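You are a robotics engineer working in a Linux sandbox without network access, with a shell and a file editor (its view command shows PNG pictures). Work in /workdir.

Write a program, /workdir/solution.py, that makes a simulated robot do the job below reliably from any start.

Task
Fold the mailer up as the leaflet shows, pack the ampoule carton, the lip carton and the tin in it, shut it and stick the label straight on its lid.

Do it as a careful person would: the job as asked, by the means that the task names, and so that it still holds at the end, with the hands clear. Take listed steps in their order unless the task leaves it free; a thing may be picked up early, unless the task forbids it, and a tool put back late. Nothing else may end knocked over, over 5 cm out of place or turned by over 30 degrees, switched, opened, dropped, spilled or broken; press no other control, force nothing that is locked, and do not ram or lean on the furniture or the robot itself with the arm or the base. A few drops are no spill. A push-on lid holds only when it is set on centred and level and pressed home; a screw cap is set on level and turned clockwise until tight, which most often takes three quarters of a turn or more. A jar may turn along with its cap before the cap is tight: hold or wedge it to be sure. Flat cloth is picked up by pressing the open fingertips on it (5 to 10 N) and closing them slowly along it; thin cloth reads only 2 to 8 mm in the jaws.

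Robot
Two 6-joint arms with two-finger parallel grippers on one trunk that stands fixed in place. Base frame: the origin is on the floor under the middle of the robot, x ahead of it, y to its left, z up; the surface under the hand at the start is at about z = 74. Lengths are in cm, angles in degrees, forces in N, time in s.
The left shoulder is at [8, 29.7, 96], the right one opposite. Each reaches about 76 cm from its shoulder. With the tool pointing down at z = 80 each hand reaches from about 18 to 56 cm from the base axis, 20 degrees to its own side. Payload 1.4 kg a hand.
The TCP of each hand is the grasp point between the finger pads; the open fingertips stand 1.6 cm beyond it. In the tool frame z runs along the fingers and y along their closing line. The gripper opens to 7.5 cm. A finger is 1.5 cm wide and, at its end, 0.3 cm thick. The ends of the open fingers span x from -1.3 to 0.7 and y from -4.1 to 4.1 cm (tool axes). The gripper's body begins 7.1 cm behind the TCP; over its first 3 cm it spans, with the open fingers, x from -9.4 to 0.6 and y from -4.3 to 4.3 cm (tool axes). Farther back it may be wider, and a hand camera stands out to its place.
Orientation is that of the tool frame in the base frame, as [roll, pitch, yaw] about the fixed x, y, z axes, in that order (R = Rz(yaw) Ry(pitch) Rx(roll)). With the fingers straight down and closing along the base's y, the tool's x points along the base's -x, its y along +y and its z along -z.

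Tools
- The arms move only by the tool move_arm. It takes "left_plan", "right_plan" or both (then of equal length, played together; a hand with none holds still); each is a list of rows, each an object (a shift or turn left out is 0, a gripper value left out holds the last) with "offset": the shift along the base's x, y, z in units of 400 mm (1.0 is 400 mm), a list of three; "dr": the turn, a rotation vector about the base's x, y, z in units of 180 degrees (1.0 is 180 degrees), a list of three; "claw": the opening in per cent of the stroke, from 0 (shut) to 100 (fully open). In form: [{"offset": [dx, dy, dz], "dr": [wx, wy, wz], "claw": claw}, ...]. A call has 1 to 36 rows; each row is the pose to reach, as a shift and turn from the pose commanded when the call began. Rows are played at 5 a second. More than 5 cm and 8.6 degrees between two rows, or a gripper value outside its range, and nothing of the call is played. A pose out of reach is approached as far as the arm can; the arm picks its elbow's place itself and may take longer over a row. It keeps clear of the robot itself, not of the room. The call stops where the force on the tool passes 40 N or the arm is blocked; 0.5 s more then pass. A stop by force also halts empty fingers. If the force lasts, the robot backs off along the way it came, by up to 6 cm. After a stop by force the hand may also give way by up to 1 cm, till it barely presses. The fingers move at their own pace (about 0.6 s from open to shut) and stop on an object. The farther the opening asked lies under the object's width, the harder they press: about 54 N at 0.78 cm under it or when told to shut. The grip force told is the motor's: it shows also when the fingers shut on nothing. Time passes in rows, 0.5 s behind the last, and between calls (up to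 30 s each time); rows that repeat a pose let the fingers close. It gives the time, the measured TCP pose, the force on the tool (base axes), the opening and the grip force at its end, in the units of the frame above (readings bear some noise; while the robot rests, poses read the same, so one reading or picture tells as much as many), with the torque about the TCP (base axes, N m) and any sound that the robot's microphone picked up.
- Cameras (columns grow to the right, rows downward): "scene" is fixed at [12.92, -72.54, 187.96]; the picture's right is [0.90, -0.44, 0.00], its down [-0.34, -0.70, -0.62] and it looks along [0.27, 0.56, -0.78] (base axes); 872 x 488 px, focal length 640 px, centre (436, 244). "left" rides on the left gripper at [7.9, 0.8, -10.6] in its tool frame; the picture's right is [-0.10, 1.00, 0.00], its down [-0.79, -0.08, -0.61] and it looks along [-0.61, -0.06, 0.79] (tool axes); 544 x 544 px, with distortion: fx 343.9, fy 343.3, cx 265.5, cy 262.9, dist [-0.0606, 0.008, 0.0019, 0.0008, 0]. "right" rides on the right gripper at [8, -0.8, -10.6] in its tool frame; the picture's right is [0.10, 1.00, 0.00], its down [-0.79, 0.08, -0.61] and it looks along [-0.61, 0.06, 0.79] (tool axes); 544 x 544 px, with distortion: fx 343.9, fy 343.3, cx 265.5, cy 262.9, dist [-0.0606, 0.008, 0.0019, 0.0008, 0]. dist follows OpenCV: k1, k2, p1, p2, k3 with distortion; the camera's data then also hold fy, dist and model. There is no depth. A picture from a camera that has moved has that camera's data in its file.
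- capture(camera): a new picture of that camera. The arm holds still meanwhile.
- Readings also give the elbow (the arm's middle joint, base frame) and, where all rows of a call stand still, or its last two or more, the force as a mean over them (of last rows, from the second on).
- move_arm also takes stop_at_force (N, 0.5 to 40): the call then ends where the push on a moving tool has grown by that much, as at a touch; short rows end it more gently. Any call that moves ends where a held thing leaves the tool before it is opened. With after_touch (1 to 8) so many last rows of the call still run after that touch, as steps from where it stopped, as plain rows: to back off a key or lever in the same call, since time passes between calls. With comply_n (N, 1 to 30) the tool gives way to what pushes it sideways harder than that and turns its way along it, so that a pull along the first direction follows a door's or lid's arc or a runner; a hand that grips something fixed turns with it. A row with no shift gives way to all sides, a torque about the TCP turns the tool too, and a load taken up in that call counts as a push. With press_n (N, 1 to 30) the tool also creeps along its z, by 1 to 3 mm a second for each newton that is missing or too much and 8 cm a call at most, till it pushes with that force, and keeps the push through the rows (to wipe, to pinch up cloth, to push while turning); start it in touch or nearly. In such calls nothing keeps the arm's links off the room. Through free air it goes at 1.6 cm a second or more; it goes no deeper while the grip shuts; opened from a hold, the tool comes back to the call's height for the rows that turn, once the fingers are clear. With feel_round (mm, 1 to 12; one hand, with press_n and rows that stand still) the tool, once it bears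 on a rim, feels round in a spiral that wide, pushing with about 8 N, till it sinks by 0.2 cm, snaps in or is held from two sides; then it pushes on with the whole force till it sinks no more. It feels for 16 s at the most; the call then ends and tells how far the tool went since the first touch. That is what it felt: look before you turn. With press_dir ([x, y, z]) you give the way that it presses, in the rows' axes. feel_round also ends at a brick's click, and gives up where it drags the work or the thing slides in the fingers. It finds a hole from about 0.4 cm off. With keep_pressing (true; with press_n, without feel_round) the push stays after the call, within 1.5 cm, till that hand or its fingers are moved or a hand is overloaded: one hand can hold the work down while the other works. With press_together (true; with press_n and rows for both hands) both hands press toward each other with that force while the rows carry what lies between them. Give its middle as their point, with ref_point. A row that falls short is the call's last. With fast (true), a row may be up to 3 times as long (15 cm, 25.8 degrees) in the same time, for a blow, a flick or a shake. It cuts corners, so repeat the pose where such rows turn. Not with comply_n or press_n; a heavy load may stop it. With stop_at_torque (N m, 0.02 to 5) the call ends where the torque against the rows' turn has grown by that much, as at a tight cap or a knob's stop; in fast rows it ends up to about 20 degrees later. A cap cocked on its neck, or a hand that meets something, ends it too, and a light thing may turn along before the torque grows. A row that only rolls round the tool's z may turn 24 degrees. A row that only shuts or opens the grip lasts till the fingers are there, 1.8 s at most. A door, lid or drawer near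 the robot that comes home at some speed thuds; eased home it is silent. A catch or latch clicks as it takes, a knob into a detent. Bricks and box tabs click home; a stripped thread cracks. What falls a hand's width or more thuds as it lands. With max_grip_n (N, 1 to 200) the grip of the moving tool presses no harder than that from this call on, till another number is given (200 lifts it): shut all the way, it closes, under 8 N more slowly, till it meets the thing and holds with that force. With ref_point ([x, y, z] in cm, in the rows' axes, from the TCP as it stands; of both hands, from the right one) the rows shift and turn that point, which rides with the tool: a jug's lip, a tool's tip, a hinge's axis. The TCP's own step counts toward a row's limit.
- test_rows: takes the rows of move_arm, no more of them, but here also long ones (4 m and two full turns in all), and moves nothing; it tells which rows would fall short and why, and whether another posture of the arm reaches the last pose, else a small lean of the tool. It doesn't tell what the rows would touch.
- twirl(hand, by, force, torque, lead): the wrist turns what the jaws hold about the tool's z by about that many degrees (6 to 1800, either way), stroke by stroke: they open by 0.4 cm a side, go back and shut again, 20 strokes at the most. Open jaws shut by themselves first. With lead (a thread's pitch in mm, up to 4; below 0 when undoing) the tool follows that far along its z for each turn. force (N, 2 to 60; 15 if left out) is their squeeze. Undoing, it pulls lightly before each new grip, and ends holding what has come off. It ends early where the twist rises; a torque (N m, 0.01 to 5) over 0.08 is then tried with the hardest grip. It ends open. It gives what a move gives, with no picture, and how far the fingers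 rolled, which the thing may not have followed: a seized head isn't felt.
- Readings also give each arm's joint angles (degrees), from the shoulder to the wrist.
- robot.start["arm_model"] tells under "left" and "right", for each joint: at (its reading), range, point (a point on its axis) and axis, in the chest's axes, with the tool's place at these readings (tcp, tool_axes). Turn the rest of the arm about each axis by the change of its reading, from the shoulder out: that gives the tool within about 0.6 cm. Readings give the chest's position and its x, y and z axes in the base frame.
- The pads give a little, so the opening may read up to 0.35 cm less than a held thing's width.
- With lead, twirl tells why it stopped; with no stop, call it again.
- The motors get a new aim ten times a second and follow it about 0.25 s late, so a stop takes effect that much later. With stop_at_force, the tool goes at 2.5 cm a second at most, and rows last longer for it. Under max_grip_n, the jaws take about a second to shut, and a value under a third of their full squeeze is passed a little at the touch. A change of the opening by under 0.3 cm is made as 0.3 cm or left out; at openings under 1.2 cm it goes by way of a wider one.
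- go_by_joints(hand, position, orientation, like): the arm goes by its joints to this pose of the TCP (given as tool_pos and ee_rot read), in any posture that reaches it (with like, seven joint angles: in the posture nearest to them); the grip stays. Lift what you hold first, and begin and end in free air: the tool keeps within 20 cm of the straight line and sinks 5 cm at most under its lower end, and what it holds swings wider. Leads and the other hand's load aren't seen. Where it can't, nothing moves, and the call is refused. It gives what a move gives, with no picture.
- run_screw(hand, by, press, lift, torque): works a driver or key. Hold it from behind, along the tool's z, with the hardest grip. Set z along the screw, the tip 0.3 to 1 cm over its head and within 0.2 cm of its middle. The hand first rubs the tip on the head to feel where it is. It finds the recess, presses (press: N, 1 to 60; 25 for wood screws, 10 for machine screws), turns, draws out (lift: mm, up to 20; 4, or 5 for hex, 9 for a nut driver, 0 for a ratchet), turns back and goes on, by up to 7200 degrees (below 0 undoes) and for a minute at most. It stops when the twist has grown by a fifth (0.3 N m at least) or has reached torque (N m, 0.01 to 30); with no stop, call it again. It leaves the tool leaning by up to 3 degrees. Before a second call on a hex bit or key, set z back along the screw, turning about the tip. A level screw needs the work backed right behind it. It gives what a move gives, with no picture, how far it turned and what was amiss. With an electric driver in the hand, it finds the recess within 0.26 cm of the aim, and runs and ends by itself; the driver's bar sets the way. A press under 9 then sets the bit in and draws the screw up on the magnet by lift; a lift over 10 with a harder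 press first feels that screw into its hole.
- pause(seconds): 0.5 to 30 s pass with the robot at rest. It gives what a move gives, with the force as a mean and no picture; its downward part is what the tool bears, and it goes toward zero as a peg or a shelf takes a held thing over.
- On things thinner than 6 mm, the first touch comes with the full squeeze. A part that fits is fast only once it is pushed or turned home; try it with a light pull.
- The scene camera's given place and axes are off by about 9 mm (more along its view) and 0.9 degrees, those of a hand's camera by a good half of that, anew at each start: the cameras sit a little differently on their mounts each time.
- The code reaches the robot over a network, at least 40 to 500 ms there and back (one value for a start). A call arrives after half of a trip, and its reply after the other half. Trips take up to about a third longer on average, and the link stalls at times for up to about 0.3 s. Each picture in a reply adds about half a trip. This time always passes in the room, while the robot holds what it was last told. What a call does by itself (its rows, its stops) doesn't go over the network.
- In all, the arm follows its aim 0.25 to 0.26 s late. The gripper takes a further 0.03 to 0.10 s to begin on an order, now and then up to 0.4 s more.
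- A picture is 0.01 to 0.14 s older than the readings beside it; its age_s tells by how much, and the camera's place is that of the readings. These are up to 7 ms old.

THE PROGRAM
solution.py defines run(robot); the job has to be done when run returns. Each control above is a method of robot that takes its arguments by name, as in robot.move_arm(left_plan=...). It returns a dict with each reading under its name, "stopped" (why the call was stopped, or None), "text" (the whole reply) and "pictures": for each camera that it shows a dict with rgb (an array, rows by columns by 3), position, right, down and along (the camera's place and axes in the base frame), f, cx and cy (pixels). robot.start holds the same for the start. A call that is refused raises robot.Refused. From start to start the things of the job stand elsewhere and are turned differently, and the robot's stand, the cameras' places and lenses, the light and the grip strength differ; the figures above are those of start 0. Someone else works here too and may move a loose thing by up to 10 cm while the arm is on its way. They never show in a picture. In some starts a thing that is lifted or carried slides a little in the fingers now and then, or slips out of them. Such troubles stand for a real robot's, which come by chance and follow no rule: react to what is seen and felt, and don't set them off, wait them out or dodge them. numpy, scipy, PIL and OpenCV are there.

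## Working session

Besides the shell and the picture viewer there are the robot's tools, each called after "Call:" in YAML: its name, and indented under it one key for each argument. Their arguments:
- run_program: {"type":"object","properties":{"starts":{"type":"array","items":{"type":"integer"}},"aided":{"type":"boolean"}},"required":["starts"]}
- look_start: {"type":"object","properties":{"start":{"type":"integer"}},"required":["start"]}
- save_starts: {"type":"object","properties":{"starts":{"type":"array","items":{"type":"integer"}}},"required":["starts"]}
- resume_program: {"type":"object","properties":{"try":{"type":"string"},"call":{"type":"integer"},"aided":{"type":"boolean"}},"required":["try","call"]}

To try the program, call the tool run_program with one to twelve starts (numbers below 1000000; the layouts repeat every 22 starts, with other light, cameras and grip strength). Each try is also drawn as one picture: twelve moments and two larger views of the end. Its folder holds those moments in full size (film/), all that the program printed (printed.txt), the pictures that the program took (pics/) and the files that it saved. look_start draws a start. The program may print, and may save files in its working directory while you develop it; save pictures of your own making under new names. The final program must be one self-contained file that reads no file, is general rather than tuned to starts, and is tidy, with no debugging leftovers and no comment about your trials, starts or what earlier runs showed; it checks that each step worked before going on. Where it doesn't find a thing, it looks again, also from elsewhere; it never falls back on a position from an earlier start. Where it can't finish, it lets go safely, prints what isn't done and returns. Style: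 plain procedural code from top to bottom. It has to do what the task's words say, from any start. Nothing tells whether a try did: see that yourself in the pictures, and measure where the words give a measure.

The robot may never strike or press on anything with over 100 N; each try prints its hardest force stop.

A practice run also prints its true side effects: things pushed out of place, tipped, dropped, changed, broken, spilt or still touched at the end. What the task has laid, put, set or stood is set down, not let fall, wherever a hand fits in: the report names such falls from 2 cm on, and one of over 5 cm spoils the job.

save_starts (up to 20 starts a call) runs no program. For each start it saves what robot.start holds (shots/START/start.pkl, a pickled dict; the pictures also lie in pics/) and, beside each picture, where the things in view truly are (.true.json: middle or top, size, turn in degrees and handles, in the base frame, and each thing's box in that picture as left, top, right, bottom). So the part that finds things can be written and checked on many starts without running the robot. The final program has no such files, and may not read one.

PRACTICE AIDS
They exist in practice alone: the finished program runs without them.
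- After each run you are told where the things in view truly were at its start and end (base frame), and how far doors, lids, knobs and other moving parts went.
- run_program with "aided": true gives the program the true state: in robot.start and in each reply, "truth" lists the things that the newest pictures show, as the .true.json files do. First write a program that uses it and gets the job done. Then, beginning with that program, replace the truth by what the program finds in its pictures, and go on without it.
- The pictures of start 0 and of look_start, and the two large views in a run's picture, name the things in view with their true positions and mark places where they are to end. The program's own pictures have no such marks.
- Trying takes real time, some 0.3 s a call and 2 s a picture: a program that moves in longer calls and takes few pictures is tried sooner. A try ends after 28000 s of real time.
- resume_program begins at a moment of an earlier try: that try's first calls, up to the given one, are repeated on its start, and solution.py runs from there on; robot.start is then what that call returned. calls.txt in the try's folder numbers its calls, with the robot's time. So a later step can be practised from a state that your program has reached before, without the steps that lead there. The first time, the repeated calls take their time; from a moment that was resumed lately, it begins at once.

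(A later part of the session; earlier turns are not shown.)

Call:
resume_program:
  try: "073_start11"
  call: 375
  aided: true

```text
start 11: the program ran to its end; ended at 722 s after 25 calls; force stops 0; side effects: gift lid is still touched; gift flap is still touched; gift left dust is still touched; picture: runs/076_start11/film.png
truly, at the start (base frame, cm): mailer middle [47.5, 4.0, 74.1], turned 141.0 degrees; ampoule carton middle [37.2, 31.7, 75.2], turned 149.0 degrees; mailer inside top [47.3, 3.7, 74.3], turned 141.0 degrees; lip carton middle [46.8, 46.8, 75.2], turned 149.0 degrees; tin middle [42.9, 40.7, 75.2], turned 147.0 degrees; label middle [47.3, -34.1, 81.5], turned -83.0 degrees; mailer right inner wall middle [31.0, 17.3, 74.1], turned to 0.0 degrees (shut 90.0, open 0.0); mailer right wall top middle [33.9, 15.0, 74.1], turned to 0.0 degrees (shut 90.0, open 0.0); label feeder middle [51.5, -33.5, 77.7], turned -83.0 degrees; mailer right outer wall middle [36.8, 12.6, 74.1], turned to -0.0 degrees (shut 90.0, open 0.0); mailer right front ear middle [43.3, 18.8, 74.1], turned to -0.0 degrees (shut 90.0, open 0.0); goods tray middle [41.2, 38.0, 74.6], turned 147.0 degrees; mailer tuck flap middle [31.0, -16.6, 74.1], turned to -0.0 degrees (shut 90.0, open 0.0); mailer right back ear middle [32.2, 4.9, 74.1], turned to 0.0 degrees (shut 90.0, open 0.0); mailer left lid wing middle [45.5, -17.3, 74.1], turned to 0.0 degrees (shut 90.0, open 0.0); mailer lid middle [36.3, -10.0, 74.1], turned to -0.0 degrees (shut 90.0, open 0.0)
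truly, at the end (base frame, cm): mailer middle [36.0, -1.9, 79.4], turned -82.0 degrees; ampoule carton middle [37.0, -1.4, 80.4], turned 7.0 degrees; mailer inside top [36.4, -1.8, 79.6], turned -82.0 degrees; lip carton middle [36.1, -0.7, 81.8], turned 97.0 degrees; tin middle [36.4, -0.3, 83.5], turned -159.0 degrees; label middle [41.0, -36.4, 74.0], turned 161.0 degrees; mailer tuck flap middle [38.8, 1.4, 96.3], turned to 108.6 degrees (shut 90.0, open 0.0); mailer left lid wing middle [40.2, 12.4, 89.7], turned to -6.3 degrees (shut 90.0, open 0.0); mailer lid middle [41.5, 1.0, 91.7], turned to -4.8 degrees (shut 90.0, open 0.0); mailer left wall top middle [34.3, 9.0, 84.5], turned to 82.4 degrees (shut 90.0, open 0.0); mailer left back ear middle [37.6, 8.9, 81.1], turned to 89.5 degrees (shut 90.0, open 0.0); mailer right lid wing middle [43.1, -10.5, 93.6], turned to 0.1 degrees (shut 90.0, open 0.0); mailer left inner wall middle [34.5, 8.1, 81.3], turned to 96.9 degrees (shut 90.0, open 0.0); mailer left outer wall middle [34.4, 8.8, 81.1], turned to 89.6 degrees (shut 90.0, open 0.0); mailer right wall top middle [37.0, -10.6, 87.8], turned to 88.0 degrees (shut 90.0, open 0.0); mailer back wall middle [41.4, -0.5, 83.0], turned to 89.6 degrees (shut 90.0, open 0.0)
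truly, parts that move: mailer right inner wall turns from 90 (shut) to 0 (open) degrees: 0 at the start, 0 to 109.8 on the way, 91.3 at the end; mailer right wall top turns from 90 (shut) to 0 (open) degrees: 0 at the start, 0 to 88.4 on the way, 88 at the end; mailer right outer wall turns from 90 (shut) to 0 (open) degrees: -0 at the start, -0 to 90.3 on the way, 89.6 at the end; mailer right front ear turns from 90 (shut) to 0 (open) degrees: -0 at the start, -76.4 to 172 on the way, 89.5 at the end; mailer tuck flap turns from 90 (shut) to 0 (open) degrees: -0 at the start, -0.4 to 124.6 on the way, 108.6 at the end; mailer right back ear turns from 90 (shut) to 0 (open) degrees: 0 at the start, 0 to 172 on the way, 89.5 at the end; mailer left lid wing turns from 90 (shut) to 0 (open) degrees: 0 at the start, -6.3 to 2.9 on the way, -6.3 at the end; mailer lid turns from 90 (shut) to 0 (open) degrees: -0 at the start, -4.8 to 3.6 on the way, -4.8 at the end
```

Call:
resume_program:
  try: "073_start21"
  call: 293
  aided: true

```text
start 21: the program ran to its end; ended at 760 s after 108 calls; force stops 2, the hardest at 40 N; side effects: none; picture: runs/077_start21/film.png
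truly, at the start (base frame, cm): mailer middle [47.3, 1.8, 74.1], turned -95.0 degrees; ampoule carton middle [64.5, 38.5, 75.2], turned -88.0 degrees; mailer inside top [47.7, 1.7, 74.3], turned -95.0 degrees; lip carton middle [46.5, 38.5, 75.2], turned -88.0 degrees; tin middle [53.8, 38.5, 75.2], turned -90.0 degrees; label middle [56.9, -31.7, 81.5], turned -93.0 degrees; mailer right front ear middle [37.4, -10.0, 74.1], turned to -0.0 degrees (shut 90.0, open 0.0); mailer front wall middle [38.3, 2.5, 74.1], turned to 0.0 degrees (shut 90.0, open 0.0); mailer left front ear middle [39.5, 15.0, 74.1], turned to -0.0 degrees (shut 90.0, open 0.0); mailer right outer wall middle [46.2, -11.9, 74.1], turned to -0.0 degrees (shut 90.0, open 0.0); mailer right wall top middle [45.9, -15.7, 74.1], turned to 0.0 degrees (shut 90.0, open 0.0); mailer right inner wall middle [45.6, -19.3, 74.1], turned to 0.0 degrees (shut 90.0, open 0.0); mailer left inner wall middle [49.0, 22.9, 74.1], turned to 0.0 degrees (shut 90.0, open 0.0); mailer left wall top middle [48.7, 19.2, 74.1], turned to 0.0 degrees (shut 90.0, open 0.0); mailer left outer wall middle [48.4, 15.5, 74.1], turned to -0.0 degrees (shut 90.0, open 0.0); mailer right back ear middle [55.2, -11.4, 74.1], turned to 0.0 degrees (shut 90.0, open 0.0)
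truly, at the end (base frame, cm): label middle [56.9, -31.7, 81.5], turned -93.0 degrees; mailer lid middle [39.7, 2.6, 80.7], turned to 91.3 degrees (shut 90.0, open 0.0); mailer right wall top middle [40.1, -7.4, 81.0], turned to 89.3 degrees (shut 90.0, open 0.0); mailer left wall top middle [39.3, 12.6, 81.0], turned to 86.4 degrees (shut 90.0, open 0.0); mailer front wall middle [34.0, 2.4, 77.5], turned to 89.3 degrees (shut 90.0, open 0.0); mailer tuck flap middle [34.3, 2.4, 77.4], turned to 88.3 degrees (shut 90.0, open 0.0); mailer right outer wall middle [40.1, -7.8, 77.6], turned to 89.6 degrees (shut 90.0, open 0.0); mailer left inner wall middle [39.3, 12.2, 77.6], turned to 93.0 degrees (shut 90.0, open 0.0); mailer right inner wall middle [40.1, -7.1, 77.6], turned to 90.1 degrees (shut 90.0, open 0.0); mailer right lid wing middle [40.2, -6.0, 78.3], turned to 103.2 degrees (shut 90.0, open 0.0); mailer left outer wall middle [39.3, 12.9, 77.6], turned to 89.6 degrees (shut 90.0, open 0.0); mailer back wall middle [45.3, 2.8, 77.6], turned to 91.1 degrees (shut 90.0, open 0.0); label feeder middle [61.2, -31.9, 77.7], turned -93.0 degrees; goods tray middle [57.0, 38.5, 74.6], turned -90.0 degrees
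truly, parts that move: mailer right front ear turns from 90 (shut) to 0 (open) degrees: -0 at the start, -76.6 to 172 on the way, 89.5 at the end; mailer front wall turns from 90 (shut) to 0 (open) degrees: 0 at the start, -0.3 to 161 on the way, 89.3 at the end; mailer left front ear turns from 90 (shut) to 0 (open) degrees: -0 at the start, -76.6 to 172 on the way, 89.5 at the end; mailer right outer wall turns from 90 (shut) to 0 (open) degrees: -0 at the start, -0.3 to 90.4 on the way, 89.6 at the end; mailer right wall top turns from 90 (shut) to 0 (open) degrees: 0 at the start, -0.1 to 90 on the way, 89.3 at the end; mailer right inner wall turns from 90 (shut) to 0 (open) degrees: 0 at the start, 0 to 109.8 on the way, 90.1 at the end; mailer left inner wall turns from 90 (shut) to 0 (open) degrees: 0 at the start, 0 to 109.9 on the way, 93 at the end; mailer left wall top turns from 90 (shut) to 0 (open) degrees: 0 at the start, 0 to 89.3 on the way, 86.4 at the end
```

```bash
cd /workdir && for r in 076 077; do dev/lg $r | grep -E "shut_lid l|fit|==|TEXT|FAILED|choose" | cut -c1-150; done
```

```text
== 375_fold_lid_flaps t=681.8
   fit l ok sh 0.70 st 0.05 n557 cam 0.1 0.3 M 35.6 3.4 -86 (d -0.2 -0.5 1.2)
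   fit r ok sh 0.68 st 0.00 n310 cam 0.0 0.1 M 35.7 4.4 -86 (d 0.0 0.6 0.3)
   TEXT stopped in row 3 (right hand): the held thing left the tool; the commanded pose is now the measured one [] [-0.1, 1.4, 0.7] [0.0, -1.0, 0.8]
   fit r BAD sh 0.31 st 0.85 n283 cam 0.0 0.1 M 35.0 6.2 -87 (d -1.0 8.1 -4.6) tf:-0/109
FAILED the mailer is not as expected
== 293_fold_lid_flaps t=594.8
   fit l ok sh 0.72 st 0.03 n456 cam 0.1 0.4 M 39.5 2.9 -89 (d -0.5 -0.5 -0.2)
   fit r ok sh 0.84 st 0.01 n186 cam 0.0 0.0 M 39.8 3.3 -88 (d -0.1 0.5 0.0)
   fit r ok sh 0.70 st 0.01 n330 cam 0.1 0.1 M 40.4 2.9 -87 (d 0.2 0.1 -0.1) tf:49/51
   fit r ok sh 0.83 st 0.02 n225 cam 0.0 0.0 M 40.2 3.2 -88 (d -0.0 0.4 -0.6)
   fit r ok sh 0.79 st 0.03 n278 cam 0.0 0.0 M 40.3 3.0 -88 (d 0.1 0.2 0.3) tf:72/73
   fit r ok sh 0.75 st 0.01 n475 cam 0.1 0.1 M 40.2 2.9 -88 (d -0.0 0.1 0.2)
   fit l ok sh 0.70 st 0.01 n446 cam 0.1 0.5 M 39.7 2.2 -89 (d -0.3 -0.5 0.4)
   fit l ok sh 0.62 st 0.01 n410 cam 0.1 0.2 M 40.0 2.6 -89 (d -0.2 -0.0 0.5) lW:91/94
== 368_shut_lid t=712.7
   fit l ok sh 0.68 st 0.01 n288 cam 0.0 0.0 M 39.9 2.4 -90 (d -0.3 -0.2 -0.9)
#372 shut_lid l tip 2.1 5.1 22.7 err 0.1 -0.1 -0.2 F 3 -6 -4 g4.3 | 40.2,2.6,-89 t0 llW:94 rlW:172 tf:73
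#373 shut_lid l tip 2.0 5.1 19.8 err 0.0 -0.1 -0.2 F -1 7 1 g4.3 | 40.2,2.6,-89 t0 llW:94 rlW:172 tf:73
#374 shut_lid l tip 2.2 4.8 17.6 err 0.2 -0.5 -0.8 F -1 4 4 g4.3 | 40.2,2.6,-89 t0 llW:94 rlW:172 tf:97
#375 shut_lid l tip 2.6 3.9 15.6 err 0.6 -0.8 -1.6 F -1 7 4 g4.3 | 40.2,2.6,-89 t0 llW:94 rlW:172 tf:120
#376 shut_lid l tip 2.6 4.1 15.2 err 0.6 -0.1 -1.0 F -2 7 4 g3.76 | 40.2,2.6,-89 t0 llW:94 rlW:172 tf:129
#382 shut_lid l tip 2.8 2.8 14.7 err 0.8 -0.6 -1.0 F -0 3 3 g4.05 | 40.6,2.7,-90 t0 llW:94 l:11 rlW:138 tf:122
#383 shut_lid l tip 2.7 2.2 14.4 err 0.7 0.2 -0.3 F -1 4 5 g4.07 | 40.6,2.7,-90 t0 llW:94 l:15 rlW:138 tf:122
#384 shut_lid l tip 2.7 1.3 13.8 err 0.7 0.5 0.1 F -2 6 5 g4.41 | 40.6,2.7,-90 t0 fw:90 llW:94 l:21 rlW:134 tf:121
#385 shut_lid l tip 2.6 0.2 12.8 err 0.6 0.5 0.1 F -0 6 3 g4.43 | 40.6,2.7,-90 t0 fw:90 llW:94 l:31 rlW:134 tf:120
#386 shut_lid l tip 2.7 -0.8 11.6 err 0.7 0.4 0.1 F -1 6 2 g4.43 | 40.6,2.7,-90 t0 fw:90 llW:94 l:42 rlW:133 tf:120
#387 shut_lid l tip 2.6 -1.3 10.7 err 0.6 0.4 0.1 F 0 5 4 g4.45 | 40.6,2.7,-90 t0 fw:90 llW:94 l:49 rlW:132 tf:120
#388 shut_lid l tip 2.7 -1.7 9.9 err 0.7 0.3 0.1 F -3 5 2 g4.45 | 40.6,2.7,-90 t0 fw:90 llW:94 l:56 rlW:130 tf:119
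#389 shut_lid l tip 2.6 -2.6 9.2 err 0.6 0.0 -0.1 F -1 5 2 g4.45 | 40.1,2.7,-89 t0 fw:90 llW:94 l:61 rlW:126 tf:118
#390 shut_lid l tip 2.6 -3.2 8.2 err 0.6 -0.0 -0.5 F 0 2 5 g4.45 | 39.9,2.6,-88 t0 fw:90 llW:93 l:68 tf:116
   TEXT stopped in row 7 (left hand): the held thing left the tool; the commanded pose is now the measured one [] [0.5, -0.6, 0.1] [-0.9, 0.5, 0.1]
#392 shut_lid l tip 2.7 -3.9 8.6 err 0.7 -0.8 -1.5 F 3 -7 2 g4.39 | 39.7,2.6,-88 t0 fw:90 llW:93 l:81 tf:98
#393 shut_lid l tip 2.6 -4.1 7.7 err 0.6 -0.8 -1.7 F 1 -3 3 g4.39 | 39.7,2.6,-88 t0 fw:89 llW:93 l:89 tf:91
#394 shut_lid l tip 2.5 -4.1 7.3 err 0.5 -0.6 -1.2 F -1 4 8 g4.37 | 39.7,2.6,-88 t0 fw:89 llW:93 l:91 tf:88
#395 shut_lid l tip 2.5 -4.1 7.2 err 0.5 -0.5 -0.4 F -1 3 15 g4.35 | 39.7,2.6,-88 t0 fw:89 llW:93 l:91 tf:88
#396 shut_lid l tip 2.6 -4.1 7.1 err 0.6 -0.4 -0.5 F -2 3 19 g4.35 | 39.7,2.6,-88 t0 fw:89 llW:93 l:91 tf:88
#397 shut_lid l tip 2.5 -4.0 7.4 err 0.5 -0.4 -0.2 F -1 3 4 g4.37 | 39.7,2.6,-88 t0 fw:89 llW:93 l:91 tf:88
#398 shut_lid l tip 2.2 -4.0 7.5 err 0.2 -0.3 -0.1 F 1 -2 -2 g4.39 | 39.7,2.6,-88 t0 fw:89 llW:93 l:91 tf:88
#399 shut_lid l tip 2.0 -4.0 8.8 err 0.0 -0.3 -0.2 F 1 0 -2 g4.39 | 39.7,2.6,-88 t0 fw:89 llW:93 l:91 tf:88
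#400 shut_lid l tip 2.1 -3.9 15.4 err 0.1 -0.3 -0.2 F 0 -0 -3 g4.39 | 39.7,2.6,-88 t0 fw:89 llW:93 l:91 tf:88
   fit l ok sh 0.70 st 0.02 n459 cam 0.0 0.0 M 39.6 2.6 -88 (d -0.1 0.0 -0.0) l:91/91 rW:98/126
```

```bash
cd /workdir && cat src/40_fold.py src/42_slide.py src/45_walls.py
```

```text
# ---------------------------------------------------------------- laying the blank straight

BEST_X = 38.5
# Inner corners of the blank that face each other, with room for a fingertip of the left and of the right hand.
CORNER_PAIRS = np.array([np.multiply(pair, (side, 1, 1))[::order] for side, order in product((1, -1), (1, -1)) for pair in (
    [(15.7, -6.25, 0), (-15.7, 6.25, 0)], [(9.35, 23.45, 0), (-15.7, -6.25, 0)], [(9.35, 23.45, 0), (0, -12, 0)])])


def cramped(pose, room, us, vs):
    return max(room - room_at(placed(pose, [*product(us, vs, [0])])).min(), 0)


def far_off(pose, hand, place, most):
    return max(length((at(hand, (*place, 0), TOOL_DOWN, pose=pose).p - shoulder(hand))[:2]) - most, 0)


def too_near(pose, least, us, v):
    """By how much these places lie too near the robot's body."""
    return max(least - placed(pose, [(u, v, 0) for u in us])[:, 0].min(), 0)


def wrung(pose, hand, place, R):
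    """By how much a hand that works in this posture comes too near its joints' limits, or stretches its arm."""
    q = joints_of(hand, [at(hand, place, R, pose=pose)], S.error[hand])
    return max(12 - limit_margin(q), 0) ** 2 / 7 + 0.25 * max(50 - q[0, 2], 0)


def askew(pose):
    return 0.5 * abs(pose[0] - BEST_X) + 0.15 * abs(pose[1]) + 0.15 * abs(pose[2] + 90)


# Costs for a pose of the mailer that leaves too little room for a piece of work, or puts it out of reach.

def unfit_for_front_wall(pose):
    """The blank lies either with room for a finger before the wall, or with the wall over the table's edge."""
    x = max(S.edge + (8.5 if S.edge >= 29.5 else 15.5), BEST_X)
    return (3 * max(abs(pose[0] - x) - 0.3, 0) + 0.7 * max(abs(wrap(pose[2] + 90)) - 1, 0) + far_off(pose, 'left', (4, 4), 49)
            + far_off(pose, 'right', (0, -8), 45) + 2 * max(2 - room_at(placed(pose, BLANK_OUTLINE)).min(), 0))


def unfit_for_front_ears(pose):
    return 3 * too_near(pose, 31, (-EAR_U, EAR_U), -6) + 2 * cramped(pose, 2, (-16, 16, 22), (-11, -6))


def unfit_for_back_ears(pose):
    return (3 * cramped(pose, 3, (-17, 18, 24), (5, 12))
            + sum(2 * far_off(pose, hand, (16, 8.5), 50) + 2 * far_off(pose, hand, (4, 4), 53) for hand in HANDS))


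def unfit_for_left_wall(pose):
    return (3 * cramped(pose, 5, [-FLAP_U], (-3, 0, 3)) + 3 * far_off(pose, 'right', (EAR_U, 10.5), 46.5)
            + 2 * far_off(pose, 'left', (3, 0), 52) + 3 * too_near(pose, 36.5, (-26, -FLOOR_U), 0)
            + wrung(pose, 'left', (9, ROLL_V, 7), tool(63, ROLL_TILT)))


def unfit_for_right_wall(pose):
    return (3 * cramped(pose, 4, (26, 31, 36), (-5, 0, 5, 9)) + 2 * far_off(pose, 'left', (3, 0), 47)
            + 2 * far_off(pose, 'right', (FLOOR_U, 3), 50) + 3 * too_near(pose, 36.5, (-FLOOR_U, 26), 0)
            + wrung(pose, 'right', (9, ROLL_V, 7), tool(63, ROLL_TILT)))


def unfit_for_lid(pose):
    postures = [(hand, (19, 8.5, 15.5), tool(60, spin=90)) for hand in HANDS]
    postures += [('right', (6, 9, 27), tool(52, spin=90)), ('left', (2, 5.5, 22), about(X, -8) @ tool(35, spin=90))]
    return (3 * cramped(pose, 3, (22, 28), (0, 6, 12)) + 3 * too_near(pose, 36.5, (-FLOOR_U, FLOOR_U), 0)
            + sum(wrung(pose, *posture) for posture in postures))


def next_pose(goal):
    """Where the next drag should take the blank: nearer to the goal, clear of the other things, on the table."""
    turn = wrap(goal[2] - S.mailer[2])
    if abs(turn) <= 50:
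        return np.r_[goal[:2], S.mailer[2] + turn]
    turn /= np.ceil(abs(turn) / 48)

    def cost(pose):
        total = 0.2 * length(pose[:2] - goal[:2]) + 0.1 * awkwardness(drag_tracks(CORNER_PAIRS, pose)).min()
        for share in (0.35, 0.7, 1):
            points = placed(S.mailer + share * (pose - S.mailer), BLANK_OUTLINE)
            total += max(1.5 - room_at(points).min(), 0) + max(S.edge - 9 - points[:, 0].min(), 0) + max(11 - points[:, 0].min(), 0)
        return total
    shifts = np.arange(-10, 10.1, 1.25)
    return min((np.array([goal[0] + dx, goal[1] + dy, S.mailer[2] + turn]) for dx, dy in product(shifts, shifts)), key=cost)


def drag_tracks(pairs, target):
    """The ways of these pairs of corners over the table, by step, pair and hand."""
    return np.array([placed(pose, pairs) for pose in np.linspace(S.mailer, target, 6)])


def awkwardness(tracks):
    reach = np.maximum(length(tracks[..., :2] - [(37, 14), (37, -14)]) - 5, 0) ** 2 / 10
    off_table = np.maximum(max(S.edge + 2.5, 23.5) - tracks[..., 0], 0)
    blocked = np.maximum(4 - room_at(tracks.reshape(-1, 3)), 0).reshape(reach.shape)
    blocked = blocked + 0.5 * np.maximum(17 - length(tracks[..., :2] - S.places['feeder'][:2]), 0)
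    crossed = np.maximum(12 - (tracks[..., 0, 1] - tracks[..., 1, 1]), 0)
    return (reach + 9 * off_table + 3 * blocked).max(0).sum(1) + 3 * crossed.max(0)


def drag_ways(hand, pair, target, lean, forward, yaw):
    """A shut finger comes down beside the blank, slides into its corner and takes that along, pushing toward the other hand."""
    R, k = tool(lean, forward, yaw), HANDS.index(hand)
    tracks, mirrored = drag_tracks(pair, target), about(Z, -90) * (OUTWARD[hand], 1, 0)
    first, last = (placed(pose, pair[k] + 1.1 * np.sign(pair[k])) for pose in (S.mailer, target))
    ahead, across = np.gradient(tracks[:, k], axis=0) @ mirrored, (tracks[:, 1 - k] - tracks[:, k]) @ mirrored
    squeezes = 4.5 * across / length(across)[:, None] - 4 * Z
    pushes = squeezes + 2 * ahead / np.maximum(length(ahead), 0.15)[:, None]
    steps = [(first, 9, 0 * Z), (first, 1.5, 0 * Z), (first, 0, 0 * Z), (first, 0, -4 * Z), (tracks[0, k], 0, squeezes[0]),
             *((p, 0, push) for p, push in zip(tracks[:, k], pushes)), (tracks[-1, k], 0, squeezes[-1]), (last, 0.2, 0 * Z), (last, 1, 0 * Z)]
    return [at(hand, (0, 0, dip(R) + z), R, push=push, pose=(*p[:2], -90)) for p, z, push in steps]


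def drag(target):
    """The hands take the flat blank between two of its inner corners and slide it to the target pose.

    They go a little farther than that, for the play that the fingers have in the corners.
    """
    pair = CORNER_PAIRS[awkwardness(drag_tracks(CORNER_PAIRS, target)).argmin()]
    target = target + (target - S.mailer) / max(length(placed(target, pair) - placed(S.mailer, pair)).mean(), 0.5)
    postures, other = {}, None
    for hand in HANDS:
        postures[hand] = choose(hand, lambda **posture: drag_ways(hand, pair, target, **posture), obstacles(), other,
                                lean=(5, 12, -3, 20), forward=(5, 12, -3, 20, -10, 28), yaw=(0, 20, 40, 70))
        other = swept(hand, drag_ways(hand, pair, target, **postures[hand]))
    arrive({hand: drag_ways(hand, pair, target, **postures[hand])[0] for hand in HANDS})
    for hand in HANDS:
        look(hand)
    plans = {hand: drag_ways(hand, pair, target, **postures[hand]) for hand in HANDS}
    together({hand: ways[:2] for hand, ways in plans.items()}, 3, settle=0)
    together({hand: ways[2:4] for hand, ways in plans.items()}, 0.6, settle=0)
    if move({hand: ways[4:] for hand, ways in plans.items()}, 1.0, settle=0):
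        S.mailer = target
    together({hand: [shifted(S.aim[hand], 9 * Z)] for hand in HANDS}, 3, settle=0)


def lay_straight():
    poses = [np.array([x, y, -90]) for x, y in product(np.arange(36, 50, 0.5), np.arange(-22, 22, 1.0))]
    goal = min(poses, key=lambda pose: unfit_for_front_wall(pose) + 0.3 * (unfit_for_back_ears(pose) + unfit_for_left_wall(pose) + askew(pose)))
    for tries in range(9):
        if unfit_for_front_wall(S.mailer) < unfit_for_front_wall(goal) + 2.5 + 0.5 * tries:
            return
        drag(next_pose(goal))
        if not find_mailer([picture(hand) for hand in HANDS]) and not find_mailer(look_from(LOOKOUTS[1:2])):
            raise Failed('the blank was lost from sight')
    raise Failed('the blank could not be laid straight')


# ---------------------------------------------------------------- creasing flaps that lie on the table

def hold_down(hand, places, avoid, sweeps=(), push=(0, 0, -21)):
    """Presses the mailer on the table with the shut fingers, out of the way of the other hand's waypoints."""
    def make(place, lean, forward, turn):
        R = tool(lean, forward, *turn)
        return [at(hand, (*place, z + CARD + dip(R)), R, push=share * np.array(push)) for z, share in ((9, 0), (1.8, 0), (-0.1, 0), (-0.1, 1))]
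    chosen = choose(hand, make, obstacles(sweeps=sweeps), swept(OTHER[hand], avoid), place=places, lean=(20, 30, 10, 40, 48),
                    forward=(10, 0, 20, -10, -20), turn=((0, 0), (0, 45), (0, 90), (0, 20), (-25, 0), (25, 0), (25, 90), (-50, 0)))
    arrive({hand: make(**chosen)[0], OTHER[hand]: avoid[0]})
    look(hand)
    ways = make(**chosen)
    stroke(hand, ways[:2], cm=3, settle=0)
    stroke(hand, ways[2:], cm=0.7)


def let_go(hand):
    here = S.aim[hand]
    stroke(hand, [shifted(here, 0.3 * Z), shifted(here, 8.5 * Z)], cm=2.5, settle=0)


# The height of an edge that a finger can get under.
RAISED = 1.3
# A flap that lies on the table: a point of its hinge, the way it runs from there and how far.
Flap = namedtuple('Flap', 'hinge runs span')


def round_hinge(flap, angle, radius, behind=0.45, lowest=0.5):
    """The place just behind the flap's outer face at this angle and distance from its hinge."""
    c, s = cos_sin(angle)
    place = flap.hinge + flap.runs * (radius * c + behind * s)
    return place + Z * max(CARD / 2 + radius * s - behind * c, lowest)


def leaning(flap, R, lean):
    return about(np.cross(flap.runs, Z), -lean) @ R


def pry_ways(hand, flap, R, floor=0.0, edge=0.0):
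    """The upright finger meets the table beside the flap, pushes on its edge and lifts it by friction."""
    def beside(out, z, inward=0, down=0):
        return at(hand, flap.hinge + flap.runs * (flap.span + 0.3 + out) + z * Z, R, push=-inward * flap.runs - down * Z)
    lift = []
    for angle in np.linspace(0, 48, 4):
        c, s = cos_sin(angle)
        lift.append(at(hand, flap.hinge + flap.runs * (0.3 + edge + flap.span * c) + Z * (floor + 0.3 + flap.span * s), R,
                       push=-7.5 * (c * flap.runs + 0.3 * s * Z)))
    return SimpleNamespace(over=[beside(1.3, 9), beside(1.3, 3)], touch=[beside(1.3, dip(R)), beside(1.3, dip(R) - 0.1, down=6)],
                           push=[beside(1.3, floor, 2, 4), beside(0, floor, 10, 4), beside(0, floor, 7.5, 3)], lift=lift,
                           leave=[beside(0.5, 0.75 * flap.span + 0.5), beside(1.8, 0.6 * flap.span)])


def joined(parts):
    return [way for ways in vars(parts).values() for way in ways]


def pry(hand, flap, R):
    ways = pry_ways(hand, flap, R)
    stroke(hand, ways.over[1:] + ways.touch, cm=0.8)
    floor = tip_on_mailer(hand)[2]
    stroke(hand, pry_ways(hand, flap, R, floor).push, cm=0.6)
    edge = np.clip((tip_on_mailer(hand) - flap.hinge) @ flap.runs - flap.span - 0.3, -0.8, 0.8)
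    DRY or log('floor %.2f edge %.2f' % (floor, edge))
    ways = pry_ways(hand, flap, R, floor, edge)
    stroke(hand, ways.lift, cm=1.6, settle=0)
    stroke(hand, ways.leave + ways.over[1:], cm=2)


def pry_up(hand, name, flap, postures, hold_places, then=(), sweeps=()):
    """Lifts a flap's edge off the table while the other hand holds the blank down, clear also of the waypoints that follow."""
    R = choose(hand, lambda R: joined(pry_ways(hand, flap, R)), obstacles(without=[name]), None, R=postures)['R']
    hold_down(OTHER[hand], hold_places, [*joined(pry_ways(hand, flap, R)), *then], sweeps)
    stroke(hand, pry_ways(hand, flap, R).over, cm=3)
    look(hand, spread=STILL)
    for _ in range(5):
        if edge_height(name) < RAISED:
            pry(hand, flap, R)
            look(hand, {name: (S.folds[name], 16)})
    if edge_height(name) < RAISED:
        raise Failed(f'the {name} did not come off the table')


def scoop_ways(hand, flap, R, leans):
    """The leaning finger gets under the raised edge and carries the flap round its hinge until it lies flat."""
    def way(angle, distance, push=(0, 0, 0)):
        tilted = leaning(flap, R, np.interp(angle, (0, 70), leans))
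        return at(hand, round_hinge(flap, angle, distance, lowest=dip(tilted) + 0.15), tilted, push=push)
    span, radius = flap.span, 3.5
    return SimpleNamespace(
        enter=[way(30, span + 3), way(0, span + 1.5), way(0, span - 0.6), way(20, span - 0.9), way(40, span - 1.4)],
        carry=[way(angle, radius) for angle in np.linspace(60, 172, 8)] + [way(175, radius, -4 * Z)],
        leave=[way(150, radius), way(120, radius), way(95, radius + 0.5), way(72, span + 0.5), way(62, span + 4)])


# Ways to pry up the front wall: the push, and the hand's lean, yaw and forward tilt at first, in between and for the lift.
ROCKING = (8.5, (-3, 14, 8), (28, 14, 8), (28, -4, 20))
WIDE_ROCKING = (9, (-3, 24, 3), (30, 24, 3), (30, -4, 20))
RUBBING = (11, (0, 0, 2), (8, 0, 2), (8, 0, 2))


def front_wall_pry_ways(u, manner=ROCKING, floor=0.0, edge=0.0):
    """The pad of one open finger meets the wall's edge. Rocked on its corner, the finger becomes a ramp under that edge."""
    def way(radius, z, inward, down, posture, gap=6):
        lean, yaw, forward = posture
        R = about(Z, -yaw) @ about(X, forward) @ tool(lean, spin=90)
        place = (u + 0.55 * (1 - cos_sin(lean)[0]), -FLOOR_V - radius, z + 0.5 * abs(R[2, 0]))
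        return at('right', place, R, gap, inward * Y - down * Z, finger=-Y)
    push, first, rocked, ramp = manner
    lift = [way(edge + WALL * c - 0.1, floor - 0.7 + WALL * s, push * (1 - 0.45 * s), -2 * s, ramp, 6 - 3 * s)
            for c, s in map(cos_sin, range(14, 71, 14))]
    return SimpleNamespace(
        over=[way(8.2, 9, 0, 0, rocked), way(8.2, 3, 0, 0, rocked), way(8.2, 1.2, 0, 0, first)], touch=[way(8.2, 0.1, 0, 0, first), way(8.2, 0, 0, 6, first)],
        push=[way(8.2, floor, 2, 4, first), way(6.9, floor, push + 1, 4, first), way(6.9, floor, push, 4, first)],
        rock=[way(WALL + edge, floor, push, 3, posture) for posture in (rocked, ramp)], lift=lift,
        leave=[way(5, 7, 0, 0, ramp, 3.2), way(8.2, 9, 0, 0, rocked)])


def pry_front_wall(u, manner):
    ways = front_wall_pry_ways(u, manner)
    stroke('right', ways.over, cm=3, settle=0)
    stroke('right', ways.touch, cm=0.7)
    floor = tip_on_mailer('right')[2] - ways.touch[1].p[2] + TABLE
    stroke('right', front_wall_pry_ways(u, manner, floor).push, cm=0.6)
    edge = np.clip((S.aim['right'].p - as_true('right', reading('right')).p) @ about(Z, S.mailer[2])[:, 1], -0.8, 0.8)
    DRY or log('floor %.2f edge %.2f' % (floor, edge))
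    ways = front_wall_pry_ways(u, manner, floor, edge)
    stroke('right', ways.rock, settle=0)
    stroke('right', ways.lift, settle=0)
    stroke('right', ways.leave, cm=2)


def front_wall_fold_ways(u, lean, forward):
    """The shut fingers carry the raised wall over until it nearly lies on the floor, so that it springs back to upright."""
    def way(angle, radius=5.0, force=0.0):
        c, s = cos_sin(angle)
        place = round_hinge(Flap(np.array([u, -FLOOR_V, 0]), -Y, WALL), angle, radius)
        return at('right', place, tool(lean, np.interp(radius, (5, 8), (28, forward)), spin=90), push=force * (s * Y + c * Z))
    return SimpleNamespace(enter=[way(50, 12), way(20, 8.5), way(15, 6.5), way(40, 5.8, 3)],
                           carry=[way(angle, force=angle / 20) for angle in (60, 80, 100, 120, 140, 158, 171)] + [way(171, force=13)],
                           leave=[way(171, force=6), way(150, force=4), way(120, force=2), way(95), way(80), way(70, 8), way(70, 11)])


def fold_front_wall():
    """The fingers keep beside the wall's notch, and the left hand holds the floor about in line with their push."""
    parts = S.unsure = ['front wall', 'left front ear', 'right front ear']
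    if S.folds['front wall'] < 14:
        lay_straight()
    u = min((2.4, -2.4, -4, -6), key=lambda u: abs(placed(S.mailer, (u, 0, 0))[1]))
    chosen = choose('right', lambda **choice: joined(front_wall_fold_ways(**choice)), obstacles(without=parts), None,
                    u=(u + 4.5 if u > -3 else -3.6,), lean=(28, 20), forward=(18, 10, 3))
    path = joined(front_wall_pry_ways(u)) + joined(front_wall_fold_ways(**chosen))
    hold_down('left', [(-u + side, v) for side, v in ((0, 3.8), (1.2, 4.7), (2.4, 4.7))], path, [{'front wall': 90}], (0, -4, -22))
    look('right')
    for manner in (ROCKING, WIDE_ROCKING, RUBBING, ROCKING, RUBBING):
        if S.folds['front wall'] < 14 and abs(wrap(S.mailer[2] + 90)) < 15:
            pry_front_wall(u, manner)
            look('right', {'front wall': (S.folds['front wall'], 15, 33)})
    if S.folds['front wall'] < 14:
        raise Failed('the front wall did not come off the table')
    ways = front_wall_fold_ways(**chosen)
    stroke('right', ways.enter[:2], cm=2.5, settle=0)
    stroke('right', ways.enter[2:] + ways.carry, settle=4)
    stroke('right', ways.leave, cm=1.6)
    look('right', {'front wall': (60, 88), 'left front ear': (-38,), 'right front ear': (-38,)})
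    let_go('left')


# ---------------------------------------------------------------- holding and sliding the mailer by its walls

def latched(hand):
    """A side wall stays upright only when its tabs are in."""
    return S.folds[hand + ' outer wall'] > 75


def side_of(hand):
    return [f'{hand} {name}' for name in ('outer wall', 'wall top', 'inner wall', 'front ear', 'back ear')]


def pinch(hand, name, force=200):
    grip(hand, 0, force, wait=0.2)
    if reading(hand).gap < 0.1:
        raise Failed(f'the {hand} hand missed the {name}')


def release(hand, gap=3, back=7):
    stroke(hand, [shifted(S.aim[hand], 0)], settle=0)
    grip(hand, gap)
    stroke(hand, [shifted(S.aim[hand], back * Z)], cm=2.5, settle=0)


def hold_front_wall(hand, avoid):
    """Takes the front wall from above, sets it a little short of upright and presses it on the table."""
    def make(u, lean):
        R = about(X, 4) @ tool(lean, spin=90)
        return [at(hand, (u, -FLOOR_V - 0.25, z), R, gap, (0, 0, -down))
                for z, gap, down in ((10, 4, 0), (7, 4, 0), (4.5, 3, 0), (4.5, 0, 0), (4.5, 0, 14))]
    chosen = choose(hand, make, obstacles(without=['front wall']), swept(OTHER[hand], avoid), u=(3.5, 5, 6.2), lean=(15, 25, 35))
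    arrive({hand: make(**chosen)[0], OTHER[hand]: avoid[0]})
    look(hand)
    ways = make(**chosen)
    stroke(hand, ways[:3], cm=2.5)
    pinch(hand, 'front wall')
    stroke(hand, ways[4:])


def hold_side_wall(hand, avoid):
    """Pinches a finished side wall from above and presses it on the table."""
    def make(forward, lean):
        return [at(hand, (FLOOR_U - 0.35, -0.5, z), tool(lean, forward), gap, (0, 0, -down))
                for z, gap, down in ((10.5, 3.4, 0), (7.5, 3.4, 0), (2.8, 3.4, 0), (2.8, 0, 0), (2.8, 0, 10))]
    chosen = choose(hand, make, obstacles(without=side_of(hand)), swept(OTHER[hand], avoid), forward=(28, 24, 20, 34), lean=(0, 5))
    arrive({hand: make(**chosen)[0], OTHER[hand]: avoid[0]})
    look(hand)
    ways = make(**chosen)
    stroke(hand, ways[:3], cm=2)
    pinch(hand, 'side wall')
    stroke(hand, ways[4:])


def slide_box(target):
    """Slides the mailer toward the target pose by a wall that stands."""
    hand = 'left' if target[1] + S.mailer[1] > 0 or latched('left') and not latched('right') else 'right'
    (hold_side_wall if latched(hand) else hold_front_wall)(hand, [parked(OTHER[hand], S.aim[OTHER[hand]].gap)])
    held, turn = S.aim[hand], np.clip(wrap(target[2] - S.mailer[2]), -30, 30)
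    target, place = np.r_[target[:2], S.mailer[2] + turn], (held.p - placed(S.mailer, np.zeros(3))) @ about(Z, S.mailer[2])
    stroke(hand, [held._replace(push=-2 * Z), Way(placed(target, place), about(Z, turn) @ held.R, -2 * Z, 0)])
    S.mailer = target
    release(hand)
    look(hand)


def make_room(unfit, *later):
    """Unless it lies well enough, slides the mailer to where it suits the next work and, if that can be, the later work."""
    frames = panel_frames(S.folds)
    outline = np.vstack([along_outline(panel.outline, 3) @ frames[name][0][:, :2].T + frames[name][1] for name, panel in PANELS.items()])
    poses = np.array([*product(np.arange(BEST_X - 2, BEST_X + 6), np.arange(-21, 25, 1.5), (-110, -100, -90, -80, -70))])

    def cost(pose):
        return (unfit(pose) + 3 * max(1.5 - room_at(placed(pose, outline)).min(), 0) + 0.5 * max(abs(wrap(pose[2] + 90)) - 20, 0)
                + 4 * too_near(pose, S.edge + (0 if latched('right') else 2), (-FLOOR_U, FLOOR_U), -FLOOR_V))
    for bearable in (3, 6):
        if cost(S.mailer) > bearable:
            best = min(poses, key=lambda pose: cost(pose) + 0.4 * sum(other(pose) for other in later) + askew(pose))
            if cost(S.mailer) > cost(best) + bearable:
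                slide_box(best)


# ---------------------------------------------------------------- the back wall and the double side walls

def back_wall_ways(hand, start, end):
    """The fingers take the standing back ear from above and turn with it round the back wall's hinge."""
    def way(angle, gap=0.0, back_off=0.0):
        R = tool(0, max(angle - start, 2 * back_off))
        pinch = np.array([EAR_U + 0.2, FLOOR_V, CARD / 2]) + about(X, angle) @ (0, 4.9, 2.9)
        return at(hand, pinch + (1.2 - back_off) * R[:, 2], R, gap)
    return SimpleNamespace(take=[way(start, 4, 7), way(start, 4, 4), way(start, 4)],
                           carry=[way(angle) for angle in np.linspace(start, end, 9)],
                           back=[way(angle) for angle in np.linspace(end, 0.5 * (end - 5), 4)],
                           leave=[way(0.5 * (end - 5), 4), way(0.5 * (end - 5), 4, 7)])


def raise_back_wall(hand):
    """Raises the back wall in two goes, as the wrist cannot turn far enough in one, and keeps hold of it."""
    path = joined(back_wall_ways(hand, S.folds['back wall'], 63)) + joined(back_wall_ways(hand, 27, 86))
    hold_down(OTHER[hand], [(3, -1), (5, -1), (1, -1)], path, [{'back wall': angle} for angle in (30, 60, 75, 88)], (0, 0, -8))
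    for end in (63, 86)[int(S.folds['back wall'] > 18):]:
        stroke(hand, back_wall_ways(hand, S.folds['back wall'], end).take[:1], cm=2.5)
        look(hand, {'back wall': (S.folds['back wall'],)}, STILL)
        ways = back_wall_ways(hand, S.folds['back wall'], end)
        stroke(hand, ways.take, cm=2)
        pinch(hand, 'back ear', 40)
        stroke(hand, ways.carry, degrees=5)
        if end < 80:
            stroke(hand, ways.back)
            grip(hand, 4)
            stroke(hand, ways.leave, cm=2.5)
        S.folds['back wall'] = end if end > 80 else 26
    let_go(OTHER[hand])


def lift_side_flap(hand):
    S.unsure = side_of(hand)[:3]
    postures = [tool(0, forward, yaw) for yaw in (0, 15) for forward in (5, 12, 18)]
    pry_up(hand, hand + ' inner wall', Flap(np.array([17.5, 0, 0]), X, FLAP_U - 17.5), postures, [(3, 0), (5, 0), (1, 0)])
    stroke(hand, [shifted(S.aim[hand], 5 * Z)], cm=2.5, settle=0)
    let_go(OTHER[hand])


# The hand that rolls a side wall keeps at this place along it, with its fingers tilted forward, clear of the lid's wing.
ROLL_V, ROLL_TILT = 3.2, 45


def roll_ways(hand, tilt):
    """The shut fingers raise the side flap; then one holds the outer wall while the other leads the inner wall down."""
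    flap = Flap(np.array([FLOOR_U, ROLL_V, 0]), X, FLAP_U - FLOOR_U)

    def behind(angle, radius, lean, gap):
        R = tool(lean, np.interp(angle, (25, 72), (tilt, ROLL_TILT)))
        return at(hand, round_hinge(flap, angle, radius, lowest=0.65), R, gap, finger=Z)

    def astride(outer, inner):
        across = np.array(inner) - outer
        R = tool(np.degrees(np.arctan2(across[1], -across[0])), ROLL_TILT)
        return at(hand, ((outer[0] + inner[0]) / 2, ROLL_V, (outer[1] + inner[1]) / 2), R, length(across))
    return SimpleNamespace(
        enter=[behind(25, 18, 45, 0), behind(0, 16, 45, 0), behind(0, 12, 45, 0)],
        carry=[behind(20, 11.3, 50, 0), behind(40, 10.8, 58, 2.5), behind(55, 10.6, 62, 5), behind(72, 10.6, 62, 7.3),
               behind(88, 10.6, 62, 7.3), astride((10.5, 3.6), (7.2, 10.2))],
        roll=[astride((10.45, 3.6), (6.1, 8.8)), astride((10.45, 3.6), (5.7, 7.1)), astride((10.45, 3.6), (6, 5.4)),
              astride((10.45, 3.4), (6.8, 3.7)), seating_way(hand, 3.4), seating_way(hand, 1.5)])


def seating_way(hand, gap, down=0):
    """The fingers lie astride the double wall, so low down that the palm comes onto its top."""
    return at(hand, (FLOOR_U + 0.1 - max(gap, 0.9) / 2, ROLL_V, 1.4 if down else 2), tool(0, ROLL_TILT), gap, (0, 0, -down))


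def plan_roll(hand, other):
    return choose(hand, lambda tilt: joined(roll_ways(hand, tilt)), obstacles(without=side_of(hand)), other, tilt=(28, 24, 20, 15))['tilt']


def roll_side(hand, tilt):
    """The palm presses on the rolled wall while the fingers, squeezing lightly, bring its tabs over the floor's slots."""
    parts = side_of(hand)
    S.unsure = parts[:3] + ['back wall', 'right back ear'] * (hand == 'left')
    travel(hand, roll_ways(hand, tilt).enter[0])
    look(hand)
    ways, clicks = roll_ways(hand, tilt), S.clicks
    stroke(hand, ways.enter, cm=1.8)
    stroke(hand, ways.carry + ways.roll)
    S.folds.update(zip(parts, (48, 35, 55)))
    S.bears_at[hand] = PALM
    for gap, down in ((0, 0), (1.4, 0), (0.92, 0), (0.92, 21), (0.5, 21), (1.4, 21), (0.92, 27), (0.5, 27), (1.4, 27), (0, 8), (1.4, 27)):
        if S.clicks == clicks:
            stroke(hand, [seating_way(hand, gap, down)], cm=0.7, settle=2)
    stroke(hand, [seating_way(hand, 1.4, 5)])
    S.bears_at[hand] = 0
    if S.clicks == clicks:
        raise Failed(f'the tabs of the {hand} wall did not click home')
    S.folds.update(zip(parts, (90, 90, 90, 90, 90)))
    S.unsure = []


def build_left_wall():
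    """The right hand holds the back wall up by its ear until the left side wall holds it."""
    make_room(unfit_for_left_wall)
    if edge_height('left inner wall') < RAISED:
        lift_side_flap('left')
    S.unsure = ['back wall', 'right back ear']
    raise_back_wall('right')
    stroke('right', [S.aim['right']._replace(push=-9 * Z)])
    roll_side('left', plan_roll('left', standing('right')))
    stroke('right', [shifted(S.aim['right'], 0)])
    grip('right', 3)
    here = S.aim['right']
    stroke('right', [shifted(here, 3 * Z - 4 * here.R[:, 2]), shifted(here, 8 * Z - 6 * here.R[:, 2])], cm=2)
    release('left', back=8)
    look('right', {'back wall': (87,), 'right back ear': (90,)})


def build_right_wall():
    make_room(unfit_for_right_wall, unfit_for_lid)
    if edge_height('right inner wall') < RAISED:
        lift_side_flap('right')
    tilt = plan_roll('right', None)
    hold_side_wall('left', joined(roll_ways('right', tilt)))
    roll_side('right', tilt)
    release('left')
    release('right', back=8)
    look('right')


def fold_next():
    """Takes the next step of folding the box. Tells whether there was one left."""
    ears = [(hand, end) for end in ('front', 'back') for hand in HANDS[::-1] if S.folds[f'{hand} {end} ear'] < 68 and not latched('left')]
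    if S.folds['front wall'] < 74:
        fold_front_wall()
    elif ears:
        (fold_front_ear if ears[0][1] == 'front' else fold_back_ear)(ears[0][0])
    elif not latched('left'):
        build_left_wall()
    elif not latched('right'):
        build_right_wall()
    else:
        return False
    return True
```

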